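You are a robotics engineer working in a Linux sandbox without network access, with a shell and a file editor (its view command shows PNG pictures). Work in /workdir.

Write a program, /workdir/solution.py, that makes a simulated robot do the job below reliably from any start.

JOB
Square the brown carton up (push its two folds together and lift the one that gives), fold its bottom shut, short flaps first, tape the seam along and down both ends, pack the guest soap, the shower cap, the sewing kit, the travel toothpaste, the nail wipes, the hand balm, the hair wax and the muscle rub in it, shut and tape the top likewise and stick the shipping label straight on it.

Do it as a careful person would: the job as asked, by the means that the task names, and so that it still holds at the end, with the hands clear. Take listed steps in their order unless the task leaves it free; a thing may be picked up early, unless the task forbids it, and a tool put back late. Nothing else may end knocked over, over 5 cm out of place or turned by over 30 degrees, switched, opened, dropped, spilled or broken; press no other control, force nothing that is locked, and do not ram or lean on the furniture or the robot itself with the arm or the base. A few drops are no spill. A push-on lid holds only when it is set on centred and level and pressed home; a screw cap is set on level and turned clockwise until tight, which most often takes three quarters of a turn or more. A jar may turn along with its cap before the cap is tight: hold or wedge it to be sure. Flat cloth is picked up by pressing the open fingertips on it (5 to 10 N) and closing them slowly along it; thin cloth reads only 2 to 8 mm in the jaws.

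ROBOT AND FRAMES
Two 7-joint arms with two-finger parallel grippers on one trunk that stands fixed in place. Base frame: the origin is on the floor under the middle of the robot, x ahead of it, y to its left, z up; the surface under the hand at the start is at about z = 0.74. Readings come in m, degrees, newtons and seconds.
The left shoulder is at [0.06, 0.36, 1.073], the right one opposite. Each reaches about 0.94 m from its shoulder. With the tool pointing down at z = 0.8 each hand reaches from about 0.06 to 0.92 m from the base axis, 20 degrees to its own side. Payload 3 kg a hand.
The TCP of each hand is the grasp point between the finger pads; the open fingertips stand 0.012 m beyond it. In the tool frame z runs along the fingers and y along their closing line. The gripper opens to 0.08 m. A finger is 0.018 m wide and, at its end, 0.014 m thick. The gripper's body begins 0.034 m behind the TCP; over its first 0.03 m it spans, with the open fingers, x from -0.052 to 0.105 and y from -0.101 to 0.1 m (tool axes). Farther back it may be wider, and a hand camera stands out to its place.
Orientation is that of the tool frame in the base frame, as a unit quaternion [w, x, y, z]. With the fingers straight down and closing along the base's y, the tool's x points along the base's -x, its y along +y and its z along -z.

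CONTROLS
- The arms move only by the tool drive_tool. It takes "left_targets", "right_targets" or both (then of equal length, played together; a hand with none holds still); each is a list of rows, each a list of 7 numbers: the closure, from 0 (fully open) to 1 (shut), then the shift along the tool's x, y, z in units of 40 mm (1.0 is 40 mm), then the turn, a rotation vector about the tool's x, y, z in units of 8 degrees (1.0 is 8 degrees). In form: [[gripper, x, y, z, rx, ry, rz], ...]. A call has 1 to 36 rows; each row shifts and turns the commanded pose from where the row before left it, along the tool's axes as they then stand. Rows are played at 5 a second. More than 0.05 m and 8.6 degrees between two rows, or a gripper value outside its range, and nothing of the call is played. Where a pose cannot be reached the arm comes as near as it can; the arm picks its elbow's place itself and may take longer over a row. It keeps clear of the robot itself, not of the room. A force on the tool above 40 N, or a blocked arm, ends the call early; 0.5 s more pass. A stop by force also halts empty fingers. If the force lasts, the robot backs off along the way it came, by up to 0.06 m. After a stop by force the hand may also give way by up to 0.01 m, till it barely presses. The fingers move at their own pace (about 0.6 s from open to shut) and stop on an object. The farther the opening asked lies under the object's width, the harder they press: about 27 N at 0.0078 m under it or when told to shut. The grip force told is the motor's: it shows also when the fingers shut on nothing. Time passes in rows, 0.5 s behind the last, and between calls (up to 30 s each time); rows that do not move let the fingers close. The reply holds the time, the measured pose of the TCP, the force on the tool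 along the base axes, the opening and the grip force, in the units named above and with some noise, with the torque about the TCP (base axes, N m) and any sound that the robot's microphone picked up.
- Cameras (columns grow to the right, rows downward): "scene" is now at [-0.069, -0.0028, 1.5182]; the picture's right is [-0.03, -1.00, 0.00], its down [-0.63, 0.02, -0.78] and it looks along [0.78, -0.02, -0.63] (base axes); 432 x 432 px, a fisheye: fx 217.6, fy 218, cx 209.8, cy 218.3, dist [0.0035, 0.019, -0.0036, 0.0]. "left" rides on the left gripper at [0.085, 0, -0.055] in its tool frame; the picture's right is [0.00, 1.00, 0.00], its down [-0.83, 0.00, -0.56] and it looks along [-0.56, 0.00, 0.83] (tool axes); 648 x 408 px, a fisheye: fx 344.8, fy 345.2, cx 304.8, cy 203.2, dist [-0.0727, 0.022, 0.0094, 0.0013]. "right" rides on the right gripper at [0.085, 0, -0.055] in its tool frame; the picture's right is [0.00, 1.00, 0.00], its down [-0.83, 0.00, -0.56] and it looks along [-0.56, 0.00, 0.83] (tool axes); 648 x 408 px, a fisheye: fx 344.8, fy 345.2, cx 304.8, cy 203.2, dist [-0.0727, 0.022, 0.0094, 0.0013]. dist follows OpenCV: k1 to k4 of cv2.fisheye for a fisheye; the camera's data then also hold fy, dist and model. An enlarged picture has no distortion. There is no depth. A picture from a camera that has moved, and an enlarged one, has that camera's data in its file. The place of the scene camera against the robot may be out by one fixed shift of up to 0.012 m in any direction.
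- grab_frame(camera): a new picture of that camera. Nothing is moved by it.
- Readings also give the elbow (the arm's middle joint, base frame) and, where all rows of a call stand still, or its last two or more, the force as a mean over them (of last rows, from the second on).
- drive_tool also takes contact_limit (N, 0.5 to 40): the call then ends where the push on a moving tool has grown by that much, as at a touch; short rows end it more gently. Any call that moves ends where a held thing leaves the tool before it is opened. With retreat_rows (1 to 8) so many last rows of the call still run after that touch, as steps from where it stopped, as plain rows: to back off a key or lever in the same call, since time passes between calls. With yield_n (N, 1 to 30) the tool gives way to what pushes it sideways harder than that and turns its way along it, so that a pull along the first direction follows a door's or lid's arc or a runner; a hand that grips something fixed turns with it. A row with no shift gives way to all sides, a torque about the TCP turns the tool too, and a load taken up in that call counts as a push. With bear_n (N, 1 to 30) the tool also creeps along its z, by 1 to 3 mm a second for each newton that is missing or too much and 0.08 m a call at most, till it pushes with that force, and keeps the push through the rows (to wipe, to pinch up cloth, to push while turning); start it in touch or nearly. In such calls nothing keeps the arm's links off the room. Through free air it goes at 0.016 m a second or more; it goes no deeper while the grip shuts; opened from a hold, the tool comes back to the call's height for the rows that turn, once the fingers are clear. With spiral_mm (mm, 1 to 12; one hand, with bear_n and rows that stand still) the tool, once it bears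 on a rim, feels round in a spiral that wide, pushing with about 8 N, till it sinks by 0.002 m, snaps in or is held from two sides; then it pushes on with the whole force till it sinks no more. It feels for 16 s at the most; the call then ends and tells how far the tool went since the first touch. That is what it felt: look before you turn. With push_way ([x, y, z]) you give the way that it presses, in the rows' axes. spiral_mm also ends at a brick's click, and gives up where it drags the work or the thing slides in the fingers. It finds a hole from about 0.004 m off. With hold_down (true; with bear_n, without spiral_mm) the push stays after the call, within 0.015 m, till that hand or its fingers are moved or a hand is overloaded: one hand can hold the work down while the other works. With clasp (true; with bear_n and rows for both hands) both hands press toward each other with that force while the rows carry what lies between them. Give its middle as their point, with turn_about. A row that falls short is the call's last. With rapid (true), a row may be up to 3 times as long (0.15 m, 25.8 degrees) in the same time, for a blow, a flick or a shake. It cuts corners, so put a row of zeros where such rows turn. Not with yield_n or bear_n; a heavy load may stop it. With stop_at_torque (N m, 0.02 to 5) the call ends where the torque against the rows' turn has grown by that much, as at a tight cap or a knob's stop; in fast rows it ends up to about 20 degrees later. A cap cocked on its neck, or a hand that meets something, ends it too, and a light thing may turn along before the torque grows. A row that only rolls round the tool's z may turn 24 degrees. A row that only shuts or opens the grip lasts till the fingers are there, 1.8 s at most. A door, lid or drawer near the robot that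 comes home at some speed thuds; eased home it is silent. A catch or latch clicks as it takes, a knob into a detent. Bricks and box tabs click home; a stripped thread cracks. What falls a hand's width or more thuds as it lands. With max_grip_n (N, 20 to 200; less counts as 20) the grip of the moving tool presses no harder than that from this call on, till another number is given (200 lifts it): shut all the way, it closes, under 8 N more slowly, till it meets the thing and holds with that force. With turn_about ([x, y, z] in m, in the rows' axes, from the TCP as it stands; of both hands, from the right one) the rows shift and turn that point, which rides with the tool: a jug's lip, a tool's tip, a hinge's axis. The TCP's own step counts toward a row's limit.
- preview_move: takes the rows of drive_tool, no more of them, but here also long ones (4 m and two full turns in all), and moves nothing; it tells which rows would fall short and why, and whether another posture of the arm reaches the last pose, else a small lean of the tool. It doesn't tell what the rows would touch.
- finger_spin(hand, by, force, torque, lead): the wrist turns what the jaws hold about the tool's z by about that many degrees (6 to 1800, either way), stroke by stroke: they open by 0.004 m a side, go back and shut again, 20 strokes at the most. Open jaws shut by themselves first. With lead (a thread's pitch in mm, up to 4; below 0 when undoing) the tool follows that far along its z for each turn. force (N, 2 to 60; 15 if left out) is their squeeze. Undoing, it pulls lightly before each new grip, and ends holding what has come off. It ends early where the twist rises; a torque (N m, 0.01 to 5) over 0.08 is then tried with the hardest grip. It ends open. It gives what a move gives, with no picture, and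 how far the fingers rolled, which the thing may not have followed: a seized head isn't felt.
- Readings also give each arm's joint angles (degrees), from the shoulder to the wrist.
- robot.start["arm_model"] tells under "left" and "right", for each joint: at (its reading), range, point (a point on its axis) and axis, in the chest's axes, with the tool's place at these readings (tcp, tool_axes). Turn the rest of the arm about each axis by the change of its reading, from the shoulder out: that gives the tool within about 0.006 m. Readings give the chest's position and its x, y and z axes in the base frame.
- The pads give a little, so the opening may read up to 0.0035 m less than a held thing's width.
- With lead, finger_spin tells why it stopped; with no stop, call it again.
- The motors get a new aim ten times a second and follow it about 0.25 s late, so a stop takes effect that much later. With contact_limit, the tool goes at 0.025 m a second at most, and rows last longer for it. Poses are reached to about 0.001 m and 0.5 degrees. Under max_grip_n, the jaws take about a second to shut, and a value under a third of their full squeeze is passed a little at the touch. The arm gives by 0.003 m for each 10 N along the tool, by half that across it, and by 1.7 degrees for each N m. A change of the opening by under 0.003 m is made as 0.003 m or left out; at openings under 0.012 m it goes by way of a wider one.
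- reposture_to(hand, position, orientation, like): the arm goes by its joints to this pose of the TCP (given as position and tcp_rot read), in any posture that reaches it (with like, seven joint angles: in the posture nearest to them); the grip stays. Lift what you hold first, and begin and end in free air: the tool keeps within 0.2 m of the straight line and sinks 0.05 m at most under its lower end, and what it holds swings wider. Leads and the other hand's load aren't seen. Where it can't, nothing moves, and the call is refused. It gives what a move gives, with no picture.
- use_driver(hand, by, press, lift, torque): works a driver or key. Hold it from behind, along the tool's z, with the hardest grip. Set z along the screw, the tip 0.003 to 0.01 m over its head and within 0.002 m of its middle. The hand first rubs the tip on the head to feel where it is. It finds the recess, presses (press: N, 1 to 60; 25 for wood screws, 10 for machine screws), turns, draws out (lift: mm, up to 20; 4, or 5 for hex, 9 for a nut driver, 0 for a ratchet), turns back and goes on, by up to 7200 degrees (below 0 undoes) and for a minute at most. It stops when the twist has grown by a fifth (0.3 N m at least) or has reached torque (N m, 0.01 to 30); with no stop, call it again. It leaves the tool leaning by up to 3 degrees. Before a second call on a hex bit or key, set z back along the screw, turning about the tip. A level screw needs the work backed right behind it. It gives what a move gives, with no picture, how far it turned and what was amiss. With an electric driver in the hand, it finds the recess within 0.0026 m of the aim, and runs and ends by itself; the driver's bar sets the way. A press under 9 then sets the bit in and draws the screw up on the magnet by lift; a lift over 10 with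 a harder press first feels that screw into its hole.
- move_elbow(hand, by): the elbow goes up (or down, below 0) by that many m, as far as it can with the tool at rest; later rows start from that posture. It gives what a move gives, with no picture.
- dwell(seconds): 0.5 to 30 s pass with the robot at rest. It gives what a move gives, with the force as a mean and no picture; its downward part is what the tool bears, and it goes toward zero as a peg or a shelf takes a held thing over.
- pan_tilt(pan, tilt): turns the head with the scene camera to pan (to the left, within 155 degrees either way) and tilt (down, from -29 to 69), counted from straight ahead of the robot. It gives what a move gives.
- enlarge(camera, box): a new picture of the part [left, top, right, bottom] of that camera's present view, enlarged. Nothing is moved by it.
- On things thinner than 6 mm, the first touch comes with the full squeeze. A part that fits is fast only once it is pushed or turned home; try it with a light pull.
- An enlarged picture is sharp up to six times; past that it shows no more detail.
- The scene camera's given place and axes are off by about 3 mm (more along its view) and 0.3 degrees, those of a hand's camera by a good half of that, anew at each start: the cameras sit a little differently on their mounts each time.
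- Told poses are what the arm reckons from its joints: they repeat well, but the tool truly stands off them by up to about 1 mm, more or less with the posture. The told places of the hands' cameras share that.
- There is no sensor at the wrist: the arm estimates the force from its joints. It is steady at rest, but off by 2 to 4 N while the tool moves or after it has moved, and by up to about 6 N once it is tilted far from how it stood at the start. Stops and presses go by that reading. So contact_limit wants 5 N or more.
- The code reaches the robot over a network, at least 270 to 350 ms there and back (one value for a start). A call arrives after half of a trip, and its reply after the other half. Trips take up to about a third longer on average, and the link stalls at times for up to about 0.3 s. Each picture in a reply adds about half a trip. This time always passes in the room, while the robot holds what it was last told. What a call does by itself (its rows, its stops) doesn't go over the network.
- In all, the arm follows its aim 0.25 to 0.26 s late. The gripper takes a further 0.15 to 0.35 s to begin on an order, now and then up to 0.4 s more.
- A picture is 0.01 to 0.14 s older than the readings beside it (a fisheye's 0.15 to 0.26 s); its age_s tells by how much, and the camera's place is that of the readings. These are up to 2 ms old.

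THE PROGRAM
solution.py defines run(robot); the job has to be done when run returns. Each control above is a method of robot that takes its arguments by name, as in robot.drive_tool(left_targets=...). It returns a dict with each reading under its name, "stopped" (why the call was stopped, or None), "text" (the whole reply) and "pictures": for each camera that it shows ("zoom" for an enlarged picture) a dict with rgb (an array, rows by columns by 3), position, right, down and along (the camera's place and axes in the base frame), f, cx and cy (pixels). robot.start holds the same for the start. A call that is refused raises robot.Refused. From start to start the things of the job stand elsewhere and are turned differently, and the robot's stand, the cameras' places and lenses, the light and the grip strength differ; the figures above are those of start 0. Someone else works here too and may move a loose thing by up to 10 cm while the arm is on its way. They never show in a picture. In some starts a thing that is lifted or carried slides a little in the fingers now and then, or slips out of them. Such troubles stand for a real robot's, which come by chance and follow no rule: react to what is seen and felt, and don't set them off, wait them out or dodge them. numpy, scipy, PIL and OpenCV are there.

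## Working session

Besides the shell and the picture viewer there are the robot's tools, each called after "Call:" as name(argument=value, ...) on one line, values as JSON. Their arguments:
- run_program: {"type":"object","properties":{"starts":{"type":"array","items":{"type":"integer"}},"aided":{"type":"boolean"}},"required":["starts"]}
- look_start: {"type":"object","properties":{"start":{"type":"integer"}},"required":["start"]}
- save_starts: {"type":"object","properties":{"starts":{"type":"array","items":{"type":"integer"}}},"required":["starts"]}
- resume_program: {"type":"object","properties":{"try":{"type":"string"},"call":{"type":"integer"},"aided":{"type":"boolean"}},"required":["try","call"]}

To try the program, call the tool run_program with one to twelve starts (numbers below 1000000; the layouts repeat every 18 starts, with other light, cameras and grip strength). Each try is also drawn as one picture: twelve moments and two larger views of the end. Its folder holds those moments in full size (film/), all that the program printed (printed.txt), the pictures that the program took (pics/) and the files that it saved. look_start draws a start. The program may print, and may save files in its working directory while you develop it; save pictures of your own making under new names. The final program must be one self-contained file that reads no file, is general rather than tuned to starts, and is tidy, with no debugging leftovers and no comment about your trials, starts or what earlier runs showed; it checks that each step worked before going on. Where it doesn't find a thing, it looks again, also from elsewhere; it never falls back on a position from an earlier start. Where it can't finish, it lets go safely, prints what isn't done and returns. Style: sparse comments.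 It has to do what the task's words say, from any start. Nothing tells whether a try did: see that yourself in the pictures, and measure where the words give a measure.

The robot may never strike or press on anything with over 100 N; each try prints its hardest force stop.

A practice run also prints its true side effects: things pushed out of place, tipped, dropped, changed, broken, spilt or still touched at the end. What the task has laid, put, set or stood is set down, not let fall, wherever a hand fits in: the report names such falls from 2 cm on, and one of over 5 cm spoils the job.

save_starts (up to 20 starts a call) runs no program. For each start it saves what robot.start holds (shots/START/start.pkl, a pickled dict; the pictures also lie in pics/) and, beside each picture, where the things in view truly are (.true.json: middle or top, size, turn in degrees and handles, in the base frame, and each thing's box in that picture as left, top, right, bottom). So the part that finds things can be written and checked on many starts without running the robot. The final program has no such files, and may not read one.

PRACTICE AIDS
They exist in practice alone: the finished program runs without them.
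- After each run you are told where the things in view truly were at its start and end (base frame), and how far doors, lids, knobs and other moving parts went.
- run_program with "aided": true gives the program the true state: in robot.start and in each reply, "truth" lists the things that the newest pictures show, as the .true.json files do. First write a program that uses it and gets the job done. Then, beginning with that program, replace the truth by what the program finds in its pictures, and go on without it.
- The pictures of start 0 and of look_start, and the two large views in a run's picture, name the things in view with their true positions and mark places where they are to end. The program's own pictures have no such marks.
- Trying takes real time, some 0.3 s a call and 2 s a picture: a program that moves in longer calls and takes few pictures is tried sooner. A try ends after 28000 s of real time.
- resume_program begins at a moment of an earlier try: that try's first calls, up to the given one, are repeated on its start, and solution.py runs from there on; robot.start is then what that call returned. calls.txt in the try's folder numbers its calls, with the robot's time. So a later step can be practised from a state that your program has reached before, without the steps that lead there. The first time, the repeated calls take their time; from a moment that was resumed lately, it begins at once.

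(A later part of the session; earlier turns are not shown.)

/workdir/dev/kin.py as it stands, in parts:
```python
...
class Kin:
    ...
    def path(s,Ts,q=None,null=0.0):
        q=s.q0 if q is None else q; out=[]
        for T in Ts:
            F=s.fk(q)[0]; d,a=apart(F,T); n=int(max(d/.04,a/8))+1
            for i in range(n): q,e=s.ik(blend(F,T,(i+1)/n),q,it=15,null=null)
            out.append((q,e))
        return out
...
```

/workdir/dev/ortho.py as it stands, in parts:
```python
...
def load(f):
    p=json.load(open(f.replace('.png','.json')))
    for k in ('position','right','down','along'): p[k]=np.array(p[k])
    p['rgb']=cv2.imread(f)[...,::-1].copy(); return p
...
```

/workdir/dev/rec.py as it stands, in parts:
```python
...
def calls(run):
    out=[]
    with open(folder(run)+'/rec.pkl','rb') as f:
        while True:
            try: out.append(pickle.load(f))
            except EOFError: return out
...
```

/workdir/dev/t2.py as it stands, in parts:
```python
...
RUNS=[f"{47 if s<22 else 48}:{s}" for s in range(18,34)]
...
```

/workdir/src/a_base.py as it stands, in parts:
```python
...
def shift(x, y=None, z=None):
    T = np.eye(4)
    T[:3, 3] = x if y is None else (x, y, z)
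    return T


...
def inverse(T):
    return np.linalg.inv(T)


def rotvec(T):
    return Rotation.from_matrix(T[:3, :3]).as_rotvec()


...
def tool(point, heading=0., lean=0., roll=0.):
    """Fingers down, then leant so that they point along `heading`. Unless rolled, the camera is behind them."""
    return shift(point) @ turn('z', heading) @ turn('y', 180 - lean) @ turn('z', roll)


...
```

```bash
cd /workdir; cat dev/kin.py dev/layouts.py dev/t2.py dev/t5.py dev/s2.py dev/rec.py dev/show.py dev/log.sh dev/l.sh dev/v.sh; cat dev/t7.py; ls shots | tr '\n' ' '; df -h . | tail -1
```

```text
import sys; sys.path.insert(0,'/workdir/dev')
from core import *
import pickle
M=pickle.load(open('/workdir/shots/0/start.pkl','rb'))['arm_model']
CH=shift(0,0,1.073)
class Kin:
    def __init__(s,h):
        m=M[h]; s.q0=np.array(m['at']); s.rng=np.array(m['range']); s.pt=np.array(m['point'])+[0,0,1.073]; s.ax=unit(np.array(m['axis']))
        s.T0=shift(np.array(m['tcp'])+[0,0,1.073]); s.T0[:3,:3]=Rotation.from_matrix(np.array(m['tool_axes']).T).as_matrix()
    def fk(s,q):
        T=np.eye(4); P=[];Ax=[]
        for i in range(7):
            P.append(apply(T,s.pt[i])); Ax.append(T[:3,:3]@s.ax[i])
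            T=T@shift(s.pt[i])@turn(s.ax[i],q[i]-s.q0[i])@shift(-s.pt[i])
        return T@s.T0,np.array(P),np.array(Ax)
    def ik(s,T,q,it=60,null=0.0):
        q=np.array(q,float); mid=s.rng.mean(1); half=(s.rng[:,1]-s.rng[:,0])/2
        for _ in range(it):
            F,P,Ax=s.fk(q); e=np.r_[T[:3,3]-F[:3,3],0.3*rotvec(T@inverse(F))]
            J=np.vstack([np.cross(Ax,F[:3,3]-P).T,0.3*Ax.T]); Jp=J.T@np.linalg.inv(J@J.T+1e-4*np.eye(6))
            dq=np.degrees(Jp@e)-null*(np.eye(7)-Jp@J)@(((q-mid)/half)**5*20)
            q=np.clip(q+dq*min(1,10/(np.abs(dq).max()+1e-9)),s.rng[:,0],s.rng[:,1])
            if np.linalg.norm(e)<1e-4 and not null: break
        return q,apart(s.fk(q)[0],T)
    def path(s,Ts,q=None,null=0.0):
        q=s.q0 if q is None else q; out=[]
        for T in Ts:
            F=s.fk(q)[0]; d,a=apart(F,T); n=int(max(d/.04,a/8))+1
            for i in range(n): q,e=s.ik(blend(F,T,(i+1)/n),q,it=15,null=null)
            out.append((q,e))
        return out
K={h:Kin(h) for h in HANDS}
import sys; sys.path.insert(0,'/workdir/dev')
from core import *
import json, glob, pickle
def truth(n):
    T={}
    for f in sorted(glob.glob(f'/workdir/shots/{n}/pics/*.true.json')):
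        t=json.load(open(f)); t=t['things'] if isinstance(t,dict) else t
        T.update({x['name']:x for x in t})
    return T
if __name__=='__main__':
  ims=[]
  for n in range(18):
    T=truth(n); im=np.full((190,400,3),255,np.uint8); S=290
    px=lambda p: np.int32([(0.58-p[1])*S, (1.08-p[0])*S])
    def rect(c,yaw,x0,x1,y0,y1,col,fill=False):
        M=shift(c[0],c[1],0)@turn('z',yaw); P=np.array([px(apply(M,[x,y,0])) for x,y in((x0,y0),(x1,y0),(x1,y1),(x0,y1))])
        cv2.fillPoly(im,[P],col) if fill else cv2.polylines(im,[P],True,col)
    for y in np.arange(-.7,.6,.1): cv2.line(im,px((.45,y)),px((1.08,y)),(235,235,235) if abs(y)>.01 else (170,170,170))
    for x in np.arange(.5,1.05,.1): cv2.line(im,px((x,-.8)),px((x,.6)),(235,235,235))
    k=0
    for name,t in T.items():
        c=t.get('centre')
        if name=='brown carton': rect(c,t['yaw'],-.11,.26,-.126,.126,(60,120,180))
        elif 'carton' in name: continue
        elif 'gun' in name: rect(c,t['yaw'],-.153,-.02,-.028,-.007,(0,0,255),True); rect(c,t['yaw'],-.02,.153,-.0625,.0625,(0,0,255))
        elif name=='shipping label': rect(c,t['yaw'],-.038,.038,-.057,.057,(0,0,0)); rect(c,t['yaw'],-.055,.055,-.022,.075,(90,90,90))
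        elif 'size' in t and t['size'][0]<.09: s=t['size']; rect(c,t['yaw'],-s[0]/2,s[0]/2,-s[1]/2,s[1]/2,(0,150,0),True); k+=1
    cv2.putText(im,f'{n} ({k})',(3,14),0,.5,(0,0,0)); cv2.rectangle(im,(0,0),(399,189),(0,0,0)); ims.append(im)
  ims+=[ims[0]*0]*2
  cv2.imwrite('/tmp/a.png',np.vstack([np.hstack(ims[i:i+4]) for i in range(0,20,4)]))
import sys, glob, time; sys.path.insert(0,'/workdir/dev')
from rec import *
for f in sorted(glob.glob('/workdir/src/[a-y]_*.py')): exec(compile(open(f).read(),f,'exec'))
np.set_printoptions(precision=4,suppress=True,linewidth=200)
RUNS=[f"{47 if s<22 else 48}:{s}" for s in range(18,34)]
def views(run, only=None):
    C=calls(run); out=[]; last=None
    for n,(name,kw,o) in enumerate(C):
        if 'left_position' in o: last=o
        if name=='grab_frame' and kw['camera']!='scene' and (only is None or n in only):
            h=kw['camera']; p=dict(o['pictures'][h]); p['rgb']=cv2.imread(p['rgb'])[...,::-1].copy()
            w,x,y,z=last[h+'_tcp_rot']; T=shift(last[h+'_position']); T[:3,:3]=Rotation.from_quat([x,y,z,w]).as_matrix()
            v=View(p,T,last[h+'_width']); v.n=n; v.hand=h; v.T=T; v.pic=p; out.append(v)
            t=o.get('truth') or []; v.truth={x['name']:x for x in (t['things'] if isinstance(t,dict) else t)}
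    return out
def alltruth(run):
    T={}
    for name,kw,o in calls(run):
        t=o.get('truth') or []; T.update({x['name']:x for x in (t['things'] if isinstance(t,dict) else t)})
    return T
def err(P,t,dy=0,per=360):
    if P is None or t is None: return 'none'
    return f"({(P[0,3]-t['centre'][0])*1e3:5.1f} {(P[1,3]-t['centre'][1])*1e3:5.1f} {wrap(yaw_of(P)-t['yaw']-dy,per):5.1f})"
from t2 import *
for run in RUNS:
    T=alltruth(run); V=views(run,(2,3,5,6)); [T.update(v.truth) for v in V]; t0=time.time()
    table=find_table(V); gun=find_gun(V,table); lab=find_label(V,table)
    others=placed(gun,GUN)+(placed(lab,FEEDER) if lab is not None else [])
    tube,ang=find_tube(V,table,others); t1=time.time()
    goods=find_goods(V,table,others+placed(tube,tube_shape(ang)),GOODS)
    P=Plan.POINTS[table]
    print(run,'table',P[:,0].min().round(3),P[:,1].max().round(3),P[:,1].min().round(3),'gun',err(gun,T.get('red tape gun')),'lab',err(lab,T['shipping label'],90),'flat',err(tube,T.get('brown carton'),90),round(ang,1),round(t1-t0,1),round(time.time()-t1,1))
    print('   ',' '.join(g.name[-4:]+err(g.pose,T[g.name],0,.01 if g.round else 180).replace('  ',' ')+f'{g.fit:.1f}|{g.amount:.2f}' for g in goods))
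def run(robot):
    r = Spy(robot); a = Arms(r)
    V = lambda x, y: tool([x, y, 1.06], 0, -12)
    a.go(V(.62, .33), V(.64, -.18), open_left=0, open_right=0, speed=.24, rest=1); a.look('left'); a.look('right')
    a.go(V(.64, .08), V(.64, -.48), speed=.24, rest=1); a.look('left'); a.look('right')
    g = r.truth['red tape gun']; G = shift(g['centre'][0], g['centre'][1], .74) @ turn('z', g['yaw'])
    l = r.truth['shipping label']; L = shift(l['centre']) @ turn('z', l['yaw'] + 90)
    goods = sorted([t for k, t in r.truth.items() if 'size' in t and max(t['size']) < .09 and 'carton' not in k], key=lambda t: t['centre'][1])
    def hover(t):
        d = np.array(t['centre'][:2]) - [.06, .36]
        if np.hypot(*d) > .77: return tool(t['centre'], np.degrees(np.arctan2(d[1], d[0])), 35) @ shift(0, 0, -.10)
        return tool([t['centre'][0], t['centre'][1], .85], (t['yaw'] + 90) % 180 - 90)
    goods = [t for t in goods if t['centre'][1] > -.03][::-1]
    a.go(hover(goods[0]), G @ tool([-.08, -.0175, .19]), open_left=.07, open_right=.05, speed=.24, rest=1); a.look('left'); a.look('right')
    a.go(hover(goods[1]), L @ tool([-.04, 0, .15], 0, 10), speed=.24, rest=1); a.look('left'); a.look('right')
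    for t in goods[2:]:
        a.go([shift(0, 0, .03) @ a.aim['left'], shift(0, 0, .03) @ hover(t), hover(t)], speed=.24, rest=1); a.look('left')
import glob, pickle, cv2
def folder(run):
    run = str(run)
    if run == 'last': return sorted(glob.glob('/workdir/runs/*'))[-1]
    if ':' in run:
        a, b = run.split(':'); return f'/workdir/runs/{int(a):03d}_start{b}'
    return glob.glob(f'/workdir/runs/{int(run):03d}_*')[0]
def calls(run):
    out=[]
    with open(folder(run)+'/rec.pkl','rb') as f:
        while True:
            try: out.append(pickle.load(f))
            except EOFError: return out
def pictures(run, load=True, only=None):
    out=[]
    for n,(name,kw,o) in enumerate(calls(run)):
        if only is not None and n not in only: continue
        for c,p in (o.get('pictures') or {}).items():
            t=o.get('truth') or []
            t={x['name']:x for x in (t['things'] if isinstance(t,dict) else t)}
            out.append(dict(p,n=n,cam=kw.get('camera',c)+('z' if c=='zoom' else ''),truth=t,rgb=cv2.imread(p['rgb'])[...,::-1].copy() if load else p['rgb']))
    return out
def picture(run,n,cam=''):
    return [p for p in pictures(run,True,[n]) if cam in p['cam']][0]
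import sys, cv2, numpy as np, glob, os, pickle
# show.py run cols size numbers|ranges|patterns   -> /tmp/a.png
sys.path.insert(0, os.path.dirname(__file__))
from rec import pictures
run=sys.argv[1]; cols=int(sys.argv[2]); size=int(sys.argv[3])
P=pictures(run, False); fs=[]
for pat in sys.argv[4:] or ['']:
    if pat.isdigit(): fs+=[p for p in P if p['n']==int(pat)]
    elif '-' in pat and pat.replace('-','').isdigit():
        lo,hi=map(int,pat.split('-')); fs+=[p for p in P if lo<=p['n']<=hi]
    else: fs+=[p for p in P if pat in p['cam']]
if os.path.exists('/tmp/a.png'): os.remove('/tmp/a.png')
ims=[]
for p in fs:
    im=cv2.imread(p['rgb'])
    if p['down'][2]>0.05: im=cv2.rotate(im,cv2.ROTATE_180)
    s=size/im.shape[1]
    im=cv2.resize(im,None,fx=s,fy=s,interpolation=cv2.INTER_AREA if s<1 else cv2.INTER_CUBIC)
    cv2.putText(im,f"{p['n']} {p['cam']}",(3,14),0,0.45,(0,255,255),1); ims.append(im)
rows=[]
for i in range(0,len(ims),cols):
    h=max(m.shape[0] for m in ims[i:i+cols]); R=np.zeros((h,size*cols,3),np.uint8)
    for k,m in enumerate(ims[i:i+cols]): R[:m.shape[0],k*size:k*size+m.shape[1]]=m[:,:size]
    rows.append(R)
cv2.imwrite('/tmp/a.png',np.vstack(rows)); print(len(ims))
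#!/bin/bash
# log.sh run [fields: regex of fields to keep, default p|F] [from] [to]
if [ "$1" = last ]; then d=$(ls -d /workdir/runs/* | tail -1); else d=$(ls -d /workdir/runs/$(printf %03d $1)_*); fi
python3 - "$d/log.txt" "${2:-pF}" "${3:-0}" "${4:-99999}" <<'P'
import sys,re
keep=sys.argv[2]; n=0; out=[]
for l in open(sys.argv[1]):
    l=l.rstrip()
    if l.startswith('#'):
        n=int(l[1:].split()[0])
    if not int(sys.argv[3])<=n<=int(sys.argv[4]): continue
    if l.startswith('#'):
        hands=[h[0] for h in ('left','right') if h+'_targets' in l] or ['l','r']
        if 'b' in keep: hands=['l','r']
        if keep!='-' and 'enlarge' not in l and 'grab' not in l: out.append(re.sub(r'drive_tool |_targets|eft|ight','',l))
    elif l.startswith('    !!'): out.append(f'  #{n}'+l[3:260])
    elif l.startswith('    '):
        if l[4] in hands and keep!='-':
            f=re.findall(r'(\w)=(\[[^\]]*\]|\S+)',l); out[-1]+=' |'+l[4]+' '+' '.join(k+v.replace(', ',' ') for k,v in f if k in keep)
    else: out.append(f'  #{n} '+l.replace("'",''))
print('\n'.join(out))
P
#!/bin/bash
/workdir/dev/log.sh last ${2:-Fb} $1 | sed -E 's/(left|right|back) wall: [0-9.]+,? ?//g; s/(left|right|back|front) B: [0-9.]+,? ?//g; s/carton: //'
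#!/bin/bash
# v.sh from cols size cam : pictures of the last run from a call on
d=$(ls -d /workdir/runs/* | tail -1)
python3 /workdir/dev/show.py last $2 $3 $(grep -hE "(enlarge|grab_frame).*camera=(${4:-.})" $d/log.txt | sed 's/#//' | awk -v f=$1 -v t=${5:-99999} '$1>=f && $1<=t{print $1}')
from t2 import *
for run in RUNS:
    C=calls(run); first={}; pos=None
    for n,(name,kw,o) in enumerate(C):
        if 'left_position' in o: pos=(o['left_position'],o['right_position'])
        t=o.get('truth') or []
        for x in (t['things'] if isinstance(t,dict) else t):
            if 'centre' in x and 'size' in x:
                k=x['name']
                if k in first and np.linalg.norm(np.subtract(first[k][1]['centre'],x['centre']))>.003: print(run,k,first[k][0],first[k][1]['centre'],first[k][1]['yaw'],first[k][2],'->',n,x['centre'],x['yaw'],pos)
                first[k]=(n,x,pos)
0 1 10 11 12 13 14 15 16 17 2 3 4 5 6 7 8 9 /dev/vda        252G  2.2G   79G   3% /
```

View /workdir/start0/pics/000_scene.png

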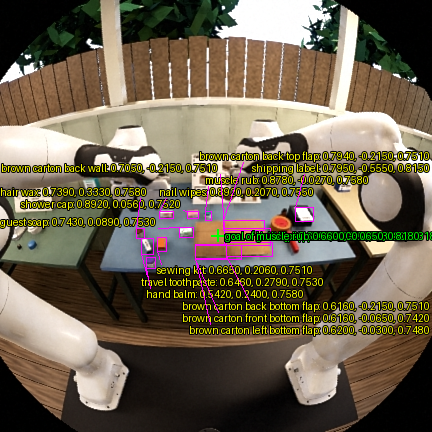

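```bash
cd /workdir/dev; python3 layouts.py; python3 - <<'E'
from t2 import *
for run in RUNS[:3]:
    C=calls(run); print(C[0][2]['left_position'],C[0][2]['right_position'],C[0][2]['left_joint angles'],C[0][2]['right_joint angles'])
import json
t=json.load(open('/workdir/shots/0/pics/000_scene.true.json'))
for x in (t['things'] if isinstance(t,dict) else t): print({k:v for k,v in x.items() if k!='box'})
print([k for k in t] if isinstance(t,dict) else '')
E
```

```text
[0.5203, 0.2562, 0.9923] [0.5374, -0.1652, 1.0099] [6.8, -6.9, 5.9, 139.2, 1.0, 47.6, 12.0] [13.9, -1.3, 8.3, 129.7, 0.2, 51.6, 22.0]
[0.6254, 0.1812, 1.0338] [0.4414, -0.2744, 1.08] [13.5, 9.7, 4.3, 111.8, -0.8, 58.5, 18.1] [6.2, -28.3, 5.9, 145.5, 3.2, 62.6, 10.0]
[0.516, 0.2635, 1.0475] [0.6159, -0.1526, 1.0379] [5.4, -12.4, 6.4, 136.1, 1.5, 56.3, 10.7] [16.6, 9.5, 4.0, 111.4, -0.8, 59.1, 21.0]
{'name': 'brown carton', 'centre': [0.705, -0.065, 0.742], 'size': [0.22, 0.101, 0.004], 'yaw': -90.0, 'tilt': 0, 'foot_top_z': [0.74, 0.743]}
{'name': 'guest soap', 'centre': [0.743, 0.089, 0.753], 'size': [0.062, 0.042, 0.026], 'yaw': -78.0, 'tilt': 0, 'foot_top_z': [0.74, 0.766]}
{'name': 'brown carton inside', 'top': [0.66, -0.065, 0.818], 'size': [0.208, 0.138], 'yaw': -90.0}
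{'name': 'shower cap', 'centre': [0.892, 0.056, 0.752], 'size': [0.06, 0.04, 0.024], 'yaw': -82.0, 'tilt': 0, 'foot_top_z': [0.74, 0.764]}
{'name': 'sewing kit', 'centre': [0.665, 0.206, 0.751], 'size': [0.064, 0.042, 0.022], 'yaw': -174.0, 'tilt': 0, 'foot_top_z': [0.74, 0.762]}
{'name': 'travel toothpaste', 'centre': [0.646, 0.279, 0.753], 'size': [0.084, 0.028, 0.026], 'yaw': -151.0, 'tilt': 0, 'foot_top_z': [0.74, 0.766]}
{'name': 'nail wipes', 'centre': [0.892, 0.207, 0.755], 'size': [0.07, 0.03, 0.03], 'yaw': -92.0, 'tilt': 0, 'foot_top_z': [0.74, 0.77]}
{'name': 'hand balm', 'centre': [0.542, 0.24, 0.758], 'size': [0.04, 0.04, 0.036], 'yaw': 175.0, 'tilt': 0, 'foot_top_z': [0.74, 0.776]}
{'name': 'hair wax', 'centre': [0.739, 0.333, 0.758], 'size': [0.04, 0.04, 0.036], 'yaw': 73.0, 'tilt': 0, 'foot_top_z': [0.74, 0.776]}
{'name': 'muscle rub', 'centre': [0.878, -0.027, 0.758], 'size': [0.04, 0.04, 0.036], 'yaw': 172.0, 'tilt': 0, 'foot_top_z': [0.74, 0.776]}
{'name': 'shipping label', 'centre': [0.795, -0.555, 0.815], 'size': [0.076, 0.114, 0.0], 'yaw': -90.0, 'tilt': 0, 'foot_top_z': [0.814, 0.816]}
{'name': 'brown carton back bottom flap', 'centre': [0.616, -0.215, 0.751], 'handles': [[0.586, -0.25, 0.751]], 'moves': 'turns', 'axis': [0.0, -1.0, 0.0], 'pivot': [0.654, -0.215, 0.751], 'now': 0.0, 'shut_open': [90.0, 0.0]}
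{'name': 'brown carton back wall', 'centre': [0.705, -0.215, 0.751], 'moves': 'turns', 'axis': [-1.0, 0.0, 0.0], 'pivot': [0.705, -0.325, 0.749], 'now': 178.0, 'shut_open': [90.0, 0.0]}
{'name': 'brown carton front bottom flap', 'centre': [0.616, -0.065, 0.742], 'handles': [[0.586, -0.029, 0.742]], 'moves': 'turns', 'axis': [0.0, 1.0, 0.0], 'pivot': [0.654, -0.065, 0.742], 'now': 0.0, 'shut_open': [90.0, 0.0]}
{'name': 'brown carton left bottom flap', 'centre': [0.62, -0.03, 0.748], 'handles': [[0.59, -0.054, 0.749]], 'moves': 'turns', 'axis': [0.0, -1.0, 0.03], 'pivot': [0.658, -0.03, 0.748], 'now': 0.0, 'shut_open': [90.0, 0.0]}
{'name': 'brown carton back top flap', 'centre': [0.794, -0.215, 0.751], 'handles': [[0.824, -0.215, 0.751]], 'moves': 'turns', 'axis': [0.0, 1.0, 0.0], 'pivot': [0.756, -0.215, 0.751], 'now': 0.0, 'shut_open': [90.0, 0.0]}
['time_s', 'things']
```

View /tmp/a.png

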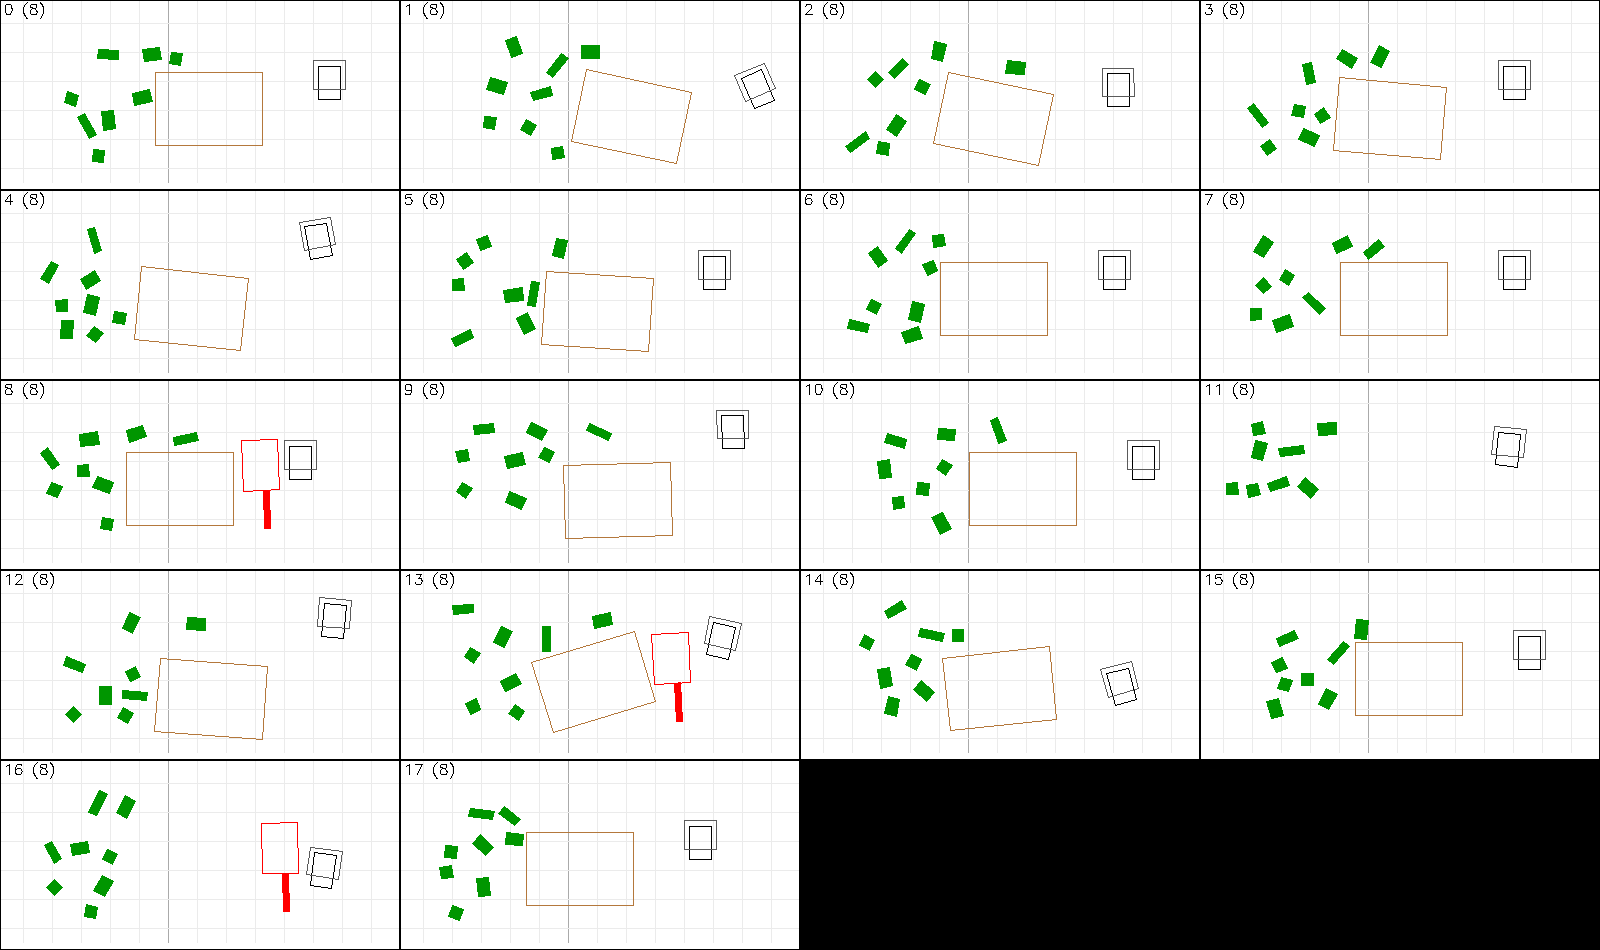

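```bash
cd /workdir/dev; cat > /tmp/q.py <<'E'
import sys; sys.path.insert(0,'/workdir/dev')
from t2 import *
C=calls(46)
def pose(o,h):
    w,x,y,z=o[h+'_tcp_rot']; T=shift(o[h+'_position']); T[:3,:3]=Rotation.from_quat([x,y,z,w]).as_matrix(); return T
aim={h:pose(C[0][2],h) for h in SIDE}
ROL=inverse(tool([-0.042,-0.0175,0.032]))@shift(0.1415,-0.0505,0.029)
for n,(name,kw,o) in enumerate(C):
    if name=='reposture_to': aim[kw['hand']]=pose(o,kw['hand'])
    if name!='drive_tool': continue
    for h in SIDE:
        for r in kw.get(h+'_targets',[]):
            D=shift(np.array(r[1:4])*.04); D[:3,:3]=Rotation.from_rotvec(np.radians(np.array(r[4:])*8)).as_matrix(); aim[h]=aim[h]@D
    gun=abs(o['right_width']-.022)<.003 and o['right_gripper_force']>10
    ex=[l for l in o['text'].split('\n') if 'heard' in l]
    f=lambda v:' '.join(f'{x:.0f}' for x in v)
    if gun:
        a,m=(aim['right']@ROL)[:3,3],(pose(o,'right')@ROL)[:3,3]
        print(n,o['t'],'roller',a.round(3),'lag',((m-a)*1e3).round(1),'F',f(o['right_force']),'| L',f(o['left_force']),ex)
    elif n<236:
        print(n,o['t'],' | '.join(f"{h[0]} {f(aim[h][:3,3]*1e3)} d {f((pose(o,h)-aim[h])[:3,3]*1e3)} F {f(o[h+'_force'])}" for h in SIDE if h+'_targets' in kw),ex or '') if max(np.linalg.norm(o[h+'_force']) for h in SIDE)>6.5 else 0
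E
python3 /tmp/q.py
```

```text
7 15.6 l 645 141 754 d 3 16 -0 F -1 34 5 | r 645 -215 755 d 1 -16 -1 F -1 -32 1 
8 20.5 l 645 158 756 d -1 2 -2 F -2 8 -2 | r 645 -203 834 d -0 -3 0 F -1 -6 2 
10 22.6 l 645 151 762 d 0 4 -2 F 0 11 -1 | r 645 -208 832 d 1 -4 2 F -2 -8 5 
11 24.8 l 645 144 791 d -0 3 -2 F -0 7 -3 | r 645 -187 865 d 1 -1 2 F -2 -5 2 
22 45.7 l 646 129 825 d 1 6 -0 F 0 13 -1 | r 646 -116 825 d 2 -5 1 F 2 -10 5 
24 47.8 l 646 126 825 d 1 9 -0 F -2 17 2 | r 646 -113 825 d 3 -8 1 F 2 -13 4 
25 49.5 l 646 126 866 d 1 7 -2 F 1 13 -4 | r 646 -113 866 d 2 -8 -1 F -1 -14 -2 
27 52.0 l 651 126 905 d 2 7 -2 F 1 14 -5 | r 651 -113 905 d 2 -8 -0 F 0 -13 -0 
29 54.2 l 654 126 904 d 2 7 -1 F 1 13 -4 | r 654 -113 904 d 2 -8 -0 F -1 -14 2 
31 56.2 l 655 126 904 d 2 7 -1 F 1 13 -5 | r 655 -113 904 d 2 -8 0 F 1 -13 1 
33 58.7 l 658 126 903 d 2 7 -1 F 1 13 -4 | r 658 -113 903 d 1 -8 -1 F 1 -11 0 
35 61.6 l 663 126 900 d 2 7 -2 F 1 12 -4 | r 663 -113 900 d 2 -7 -1 F 0 -11 1 
37 65.0 l 669 126 877 d 2 7 -2 F 3 12 -4 | r 669 -113 877 d 2 -8 -1 F -0 -14 2 
39 67.7 l 669 126 864 d 2 7 -1 F 2 14 -4 | r 669 -113 864 d 2 -8 0 F -0 -13 4 
46 80.2 l 662 149 951 d 1 3 -0 F -3 11 3 | r 662 -133 951 d 1 -4 0 F 3 -9 2 
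50 85.7 l 662 138 927 d 1 2 2 F -2 6 5 | r 662 -122 927 d 1 -2 2 F -0 -2 6 
54 91.8 l 662 142 909 d 1 -2 3 F 1 1 9 | r 662 -126 909 d 1 1 5 F -0 1 10 
58 99.0 l 662 154 896 d 0 -4 2 F -1 -0 6 | r 662 -138 896 d -0 3 2 F 0 6 6 
72 129.0 l 640 41 934 d 2 2 3 F 0 7 6 | r 640 -25 934 d 2 -1 3 F -0 -4 5 
77 140.2 l 547 8 942 d 1 -3 3 F -0 3 10 
78 142.3 l 547 8 924 d 1 -3 9 F -2 3 19 
80 144.9 roller [ 0.864 -0.382  0.769] lag [ 0.  -0.1  0.1] F -0 -0 4 | L -2 3 19 []
81 148.0 roller [ 0.864 -0.382  1.019] lag [-0.4 -0.2 -3.4] F -0 1 -6 | L -2 3 19 []
82 152.1 roller [ 0.794 -0.142  0.969] lag [ 1.3  0.1 -1. ] F 1 -1 -3 | L -2 2 19 []
83 155.8 roller [0.794 0.008 0.854] lag [ 1.   2.1 -0.9] F 1 0 -3 | L -1 3 19 []
84 157.3 roller [0.77  0.008 0.854] lag [ 0.3  0.8 -1.6] F 0 -0 -3 | L -1 3 19 []
85 159.4 roller [0.759 0.008 0.854] lag [ 7.8  0.7 -0.9] F 5 0 -3 | L -2 3 19 []
86 163.1 roller [0.759 0.008 0.919] lag [ 6.   0.8 -0.5] F 5 -0 -3 | L -2 3 19 ['heard: rip, rip']
87 165.7 roller [0.752 0.008 0.932] lag [ 0.9  1.2 -1.3] F 2 1 -3 | L -2 3 19 []
90 168.9 roller [0.739 0.008 0.927] lag [1.2 1.4 3.3] F 3 0 6 | L -1 2 19 ['heard: rip']
91 171.3 roller [0.714 0.008 0.927] lag [0.4 2.4 3.5] F 3 2 7 | L -1 2 19 ['heard: rip']
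94 176.1 roller [0.714 0.008 0.927] lag [0.1 2.7 3.4] F 2 1 8 | L -1 2 -2 []
95 178.2 roller [0.714 0.008 0.927] lag [-0.3  1.4  3.3] F 2 1 6 | L -6 4 35 []
98 183.3 roller [0.64  0.008 0.927] lag [0.4 2.2 3.6] F 1 -0 4 | L -6 3 35 ['heard: rip, rip']
101 189.1 roller [0.541 0.008 0.927] lag [1.7 1.2 3.6] F 4 -1 7 | L -6 3 36 ['heard: rip, rip, rip']
104 194.9 roller [0.527 0.008 0.927] lag [2.1 0.9 3.1] F -1 0 3 | L -6 4 36 []
107 198.9 roller [0.517 0.008 0.919] lag [-0.8  1.2 -2.5] F -2 1 -2 | L -5 4 35 ['heard: rip']
108 203.1 roller [0.52  0.008 0.849] lag [-3.3  2.3 -5.3] F -4 -2 -3 | L -5 3 35 ['heard: rip']
111 206.3 roller [0.51  0.008 0.849] lag [ 1.4  1.2 -1.7] F 3 -0 -5 | L -5 3 36 []
112 208.8 roller [0.51  0.008 0.879] lag [ 2.2  1.5 -1.4] F 1 0 -6 | L -5 4 36 []
113 211.1 roller [0.515 0.008 0.879] lag [ 2.3  1.1 -0.7] F -0 1 -6 | L -4 4 36 []
114 213.0 roller [0.517 0.008 0.879] lag [-1.1  1.5 -2.3] F -6 1 -4 | L -4 4 35 ['heard: snap']
115 214.3 roller [0.477 0.008 0.899] lag [ 3.6  2.1 -1.5] F 2 1 -5 | L -3 3 34 []
116 220.9 roller [ 0.864 -0.382  0.799] lag [ 0.2  1.  -2. ] F 1 -1 -4 | L -0 2 -1 []
117 223.1 roller [ 0.864 -0.382  0.77 ] lag [0.6 0.9 0.1] F -0 0 -2 | L -1 1 -1 []
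123 235.6 l 651 92 877 d 3 7 -2 F 2 18 -2 | r 651 -78 877 d 3 -7 -2 F -1 -16 3 
125 242.1 l 656 92 863 d 3 7 -2 F 3 15 -4 | r 656 -78 863 d 4 -7 -2 F -1 -15 0 
127 244.7 l 656 92 848 d 4 7 -1 F 1 16 -4 | r 656 -78 848 d 3 -7 -2 F 1 -15 1 
132 254.9 l 612 92 853 d 3 8 -2 F -0 20 -2 | r 612 -78 854 d 4 -8 -1 F -0 -19 7 
134 262.0 l 645 92 842 d 2 6 -2 F -1 16 -4 | r 645 -78 842 d 6 -9 -3 F 3 -17 1 
136 264.7 l 645 92 827 d 3 6 2 F -2 18 8 | r 645 -78 827 d 6 -8 1 F 2 -18 9 
144 280.6 l 652 131 859 d 2 -3 1 F -1 -0 5 | r 648 -118 859 d 3 4 2 F -0 5 6 
148 285.9 l 652 126 834 d 2 -2 2 F -3 2 8 | r 648 -113 834 d 3 2 3 F -2 -0 8 
152 292.0 l 652 118 823 d 2 -1 1 F 0 4 7 | r 648 -105 823 d 3 0 1 F -1 -2 7 
170 329.4 l 655 51 802 d 3 -2 4 F -2 6 10 
172 333.5 r 713 -40 879 d 4 -2 1 F -3 -10 7 
176 339.9 l 657 207 935 d 2 -2 0 F 0 2 -1 | r 714 -31 862 d 3 1 1 F -1 -1 8 
178 343.1 l 657 177 835 d 2 -3 0 F 1 3 -2 | r 714 -30 857 d 4 1 1 F -2 -2 10 
180 347.3 l 655 47 867 d 3 -2 2 F 2 6 1 
182 350.4 l 656 141 951 d 2 -3 -0 F 0 1 -2 
184 354.5 l 563 75 950 d 3 -3 0 F 0 4 1 
185 356.1 l 563 75 900 d 3 -4 0 F -0 2 2 
187 359.4 l 562 10 862 d 3 -3 2 F -1 6 4 
189 361.6 l 562 9 851 d 3 -3 8 F -3 10 16 
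191 363.7 r 714 -110 937 d 2 2 -2 F 0 -0 -0 
193 368.3 r 681 -357 892 d 1 2 -4 F -1 -0 0 
194 371.0 r 681 -357 772 d 0 3 -4 F -1 -0 1 
195 373.1 roller [ 0.866 -0.38   0.769] lag [ 0.3  1.6 -3.7] F 2 -1 3 | L -1 8 16 []
196 375.5 roller [ 0.866 -0.38   0.949] lag [ 0.2  0.8 -6. ] F -0 -1 -3 | L -2 8 17 []
197 379.7 roller [ 0.793 -0.144  0.896] lag [ 3.2  2.1 -3. ] F -0 -0 -5 | L -2 8 17 []
198 383.6 roller [0.793 0.006 0.781] lag [ 2.1  1.5 -2.9] F 2 0 -4 | L -2 7 17 []
199 384.8 roller [0.784 0.006 0.781] lag [ 2.9  1.  -3.4] F 3 0 -4 | L -1 7 16 []
200 386.9 roller [0.773 0.006 0.781] lag [10.   1.6 -2.6] F 7 0 -4 | L -2 7 17 ['heard: rip']
201 390.6 roller [0.773 0.006 0.846] lag [ 7.8  1.5 -2.1] F 3 0 -3 | L -2 6 17 ['heard: rip, snap, rip, rip']
202 393.1 roller [0.766 0.006 0.859] lag [ 2.7  1.2 -2.9] F 0 0 -5 | L -2 6 16 []
205 396.4 roller [0.753 0.006 0.854] lag [3.  1.4 1.2] F 2 0 4 | L -1 6 16 []
206 398.9 roller [0.728 0.007 0.854] lag [2.9 2.3 1.6] F 2 -1 7 | L -1 6 16 ['heard: rip']
209 403.6 roller [0.728 0.007 0.854] lag [2.2 2.2 1.6] F -1 -2 7 | L -0 1 -1 []
210 405.7 roller [0.728 0.007 0.854] lag [1.9 2.4 1.6] F -0 -1 6 | L -6 3 25 []
213 410.8 roller [0.654 0.008 0.854] lag [3.9 2.2 1.5] F 4 -1 8 | L -6 3 25 ['heard: rip, rip']
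216 416.4 roller [0.556 0.01  0.854] lag [5.4 3.2 1.6] F 4 2 8 | L -6 3 25 ['heard: rip, rip, rip']
219 422.3 roller [0.541 0.01  0.854] lag [5.2 2.1 1.7] F 1 -1 4 | L -6 3 25 []
222 425.5 roller [0.531 0.01  0.846] lag [ 0.8  1.7 -3.3] F -0 -1 -2 | L -6 3 25 []
223 429.6 roller [0.534 0.01  0.776] lag [-1.6  2.8 -6.3] F -2 -1 -2 | L -4 2 25 ['heard: rip, rip, snap, rip']
226 432.4 roller [0.524 0.01  0.776] lag [ 2.4  1.9 -3.7] F 3 -1 -2 | L -4 2 25 []
227 434.9 roller [0.524 0.01  0.806] lag [ 3.5  2.4 -1.8] F 1 -1 -5 | L -4 2 25 []
228 437.1 roller [0.529 0.01  0.806] lag [ 3.3  1.5 -2.4] F -1 2 -3 | L -4 2 25 []
229 439.1 roller [0.531 0.01  0.806] lag [-1.   3.2 -4. ] F -6 1 -3 | L -3 2 25 ['heard: snap']
230 440.3 roller [0.491 0.01  0.826] lag [ 4.   2.3 -1.6] F 1 0 -2 | L -4 3 25 []
231 445.8 roller [ 0.866 -0.38   0.799] lag [ 1.5  0.5 -5.3] F -2 -2 -5 | L -2 1 -2 []
232 448.1 roller [ 0.866 -0.38   0.77 ] lag [ 1.5  0.8 -4.5] F -4 -1 -1 | L -0 1 -2 []
```

```bash
cd /workdir/dev; cat > /tmp/q.py <<'E'
import sys; sys.path.insert(0,'/workdir/dev')
from t2 import *
C=calls(46)
def pose(o,h):
    w,x,y,z=o[h+'_tcp_rot']; T=shift(o[h+'_position']); T[:3,:3]=Rotation.from_quat([x,y,z,w]).as_matrix(); return T
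aim={h:pose(C[0][2],h) for h in SIDE}
for n,(name,kw,o) in enumerate(C):
    if name!='drive_tool' or n>236: continue
    for h in SIDE:
        for r in kw.get(h+'_targets',[]):
            D=shift(np.array(r[1:4])*.04); D[:3,:3]=Rotation.from_rotvec(np.radians(np.array(r[4:])*8)).as_matrix(); aim[h]=aim[h]@D
    f=lambda v:' '.join(f'{x:.1f}' for x in v)
    h='right'
    if h+'_targets' in kw and np.linalg.norm(o[h+'_force'])<3.5 and o['right_gripper_force']<10 and n%2:
        print(n,(aim[h][:3,3]*1e3).round(),f((pose(o,h)-aim[h])[:3,3]*1e3),'rot',f(np.degrees(rotvec(pose(o,h)@inverse(aim[h])))),'F',f(o[h+'_force']))
print(C[5][2]['text'])
E
python3 /tmp/q.py
```

```text
1 [ 705. -165.  775.] 0.1 -0.3 0.1 rot 0.0 0.2 0.2 F 1.5 0.5 -0.2
5 [ 645. -237.  783.] 0.7 -0.2 0.2 rot -0.1 0.0 0.1 F -0.4 1.3 -0.5
13 [ 645. -120.  893.] 0.2 -0.1 1.0 rot 0.0 -0.2 0.1 F 0.1 -2.2 0.7
15 [ 645. -128.  895.] -0.3 -0.2 0.2 rot 0.1 0.0 -0.1 F -0.1 1.8 0.4
17 [ 645. -158.  915.] -0.5 -0.7 0.6 rot 0.1 -0.1 -0.3 F -0.2 0.9 0.1
19 [ 646. -160.  855.] -0.1 -0.2 -0.0 rot -0.0 -0.1 0.2 F 0.3 -0.7 1.6
41 [ 669. -160.  864.] 0.1 -0.2 0.7 rot -0.1 -0.0 0.1 F -0.6 -0.8 -1.1
43 [ 662. -189. 1020.] -0.2 0.4 -0.5 rot -0.1 -0.1 0.0 F 1.0 1.0 -0.3
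71 [640. -97. 975.] 0.7 0.1 -0.7 rot 0.2 0.2 -0.2 F -1.0 0.6 1.2
73 [ 640.  -86. 1022.] 0.8 0.4 -0.5 rot -0.1 0.2 -0.2 F 1.4 -0.8 -2.1
75 [ 679. -359.  892.] -0.4 0.1 -1.1 rot 0.3 0.0 -0.3 F 0.4 0.2 -1.3
119 [ 679. -359.  922.] 0.4 1.0 -1.8 rot 0.1 0.0 -0.3 F -0.2 -0.3 -2.2
121 [ 651. -135.  927.] 0.8 1.5 -1.0 rot 0.4 -0.1 -0.1 F 0.1 -0.9 0.4
131 [612. -97. 854.] 1.8 2.1 -1.1 rot 0.4 0.4 -0.3 F 0.2 -0.4 1.2
137 [ 645. -115.  827.] 2.0 2.2 -1.8 rot 0.2 0.1 -0.2 F 0.3 -0.4 0.9
139 [ 550. -300. 1050.] 1.5 1.1 -2.7 rot 0.6 0.2 -0.1 F -0.7 -0.6 -0.3
141 [649. -47. 960.] 2.9 1.7 -1.0 rot 0.2 0.1 -0.1 F -1.4 -0.1 -0.8
191 [ 714. -110.  937.] 2.2 1.8 -2.3 rot 0.3 -0.0 -0.4 F 0.4 -0.1 -0.5
193 [ 681. -357.  892.] 0.7 2.3 -3.9 rot 0.3 0.2 -0.4 F -0.9 -0.1 0.1
233 [ 681. -357.  773.] 2.0 1.6 -4.8 rot 0.1 0.1 -0.3 F -2.9 -0.8 0.9
t: 11.4
left_position: [0.6447, 0.1625, 0.7793]
left_tcp_rot: [-0.062, -0.703, 0.706, -0.062]
left_force: [-1.3, 1.2, 0.3]
left_ft_torque: [-0.14, -0.16, -0.04]
left_width: 0.06
left_gripper_force: 0.0
left_joint angles: [14.4, 37.5, 3.4, 112.6, 16.4, 28.0, 92.6]
left_elbow: [0.308, 0.291, 1.2741]
right_position: [0.6457, -0.2374, 0.7833]
right_tcp_rot: [0.05, 0.705, 0.706, -0.05]
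right_force: [-0.4, 1.3, -0.5]
right_ft_torque: [-0.05, -0.1, 0.05]
right_width: 0.06
right_gripper_force: 0.0
right_joint angles: [29.8, 37.1, -16.6, 113.9, 4.1, 32.5, 102.7]
right_elbow: [0.2919, -0.254, 1.2771]
left joints allow a turn about the tool's z of: [350.0, -50.0]
right joints allow a turn about the tool's z of: [50.0, -350.0]
chest position: [-0.0, -0.0001, 1.0729]
chest axes: [[1.0, 0.0, -0.0001], [0.0, 1.0, 0.0], [0.0001, 0.0, 1.0]]
head pan, tilt: [3.3, 50.0]
```

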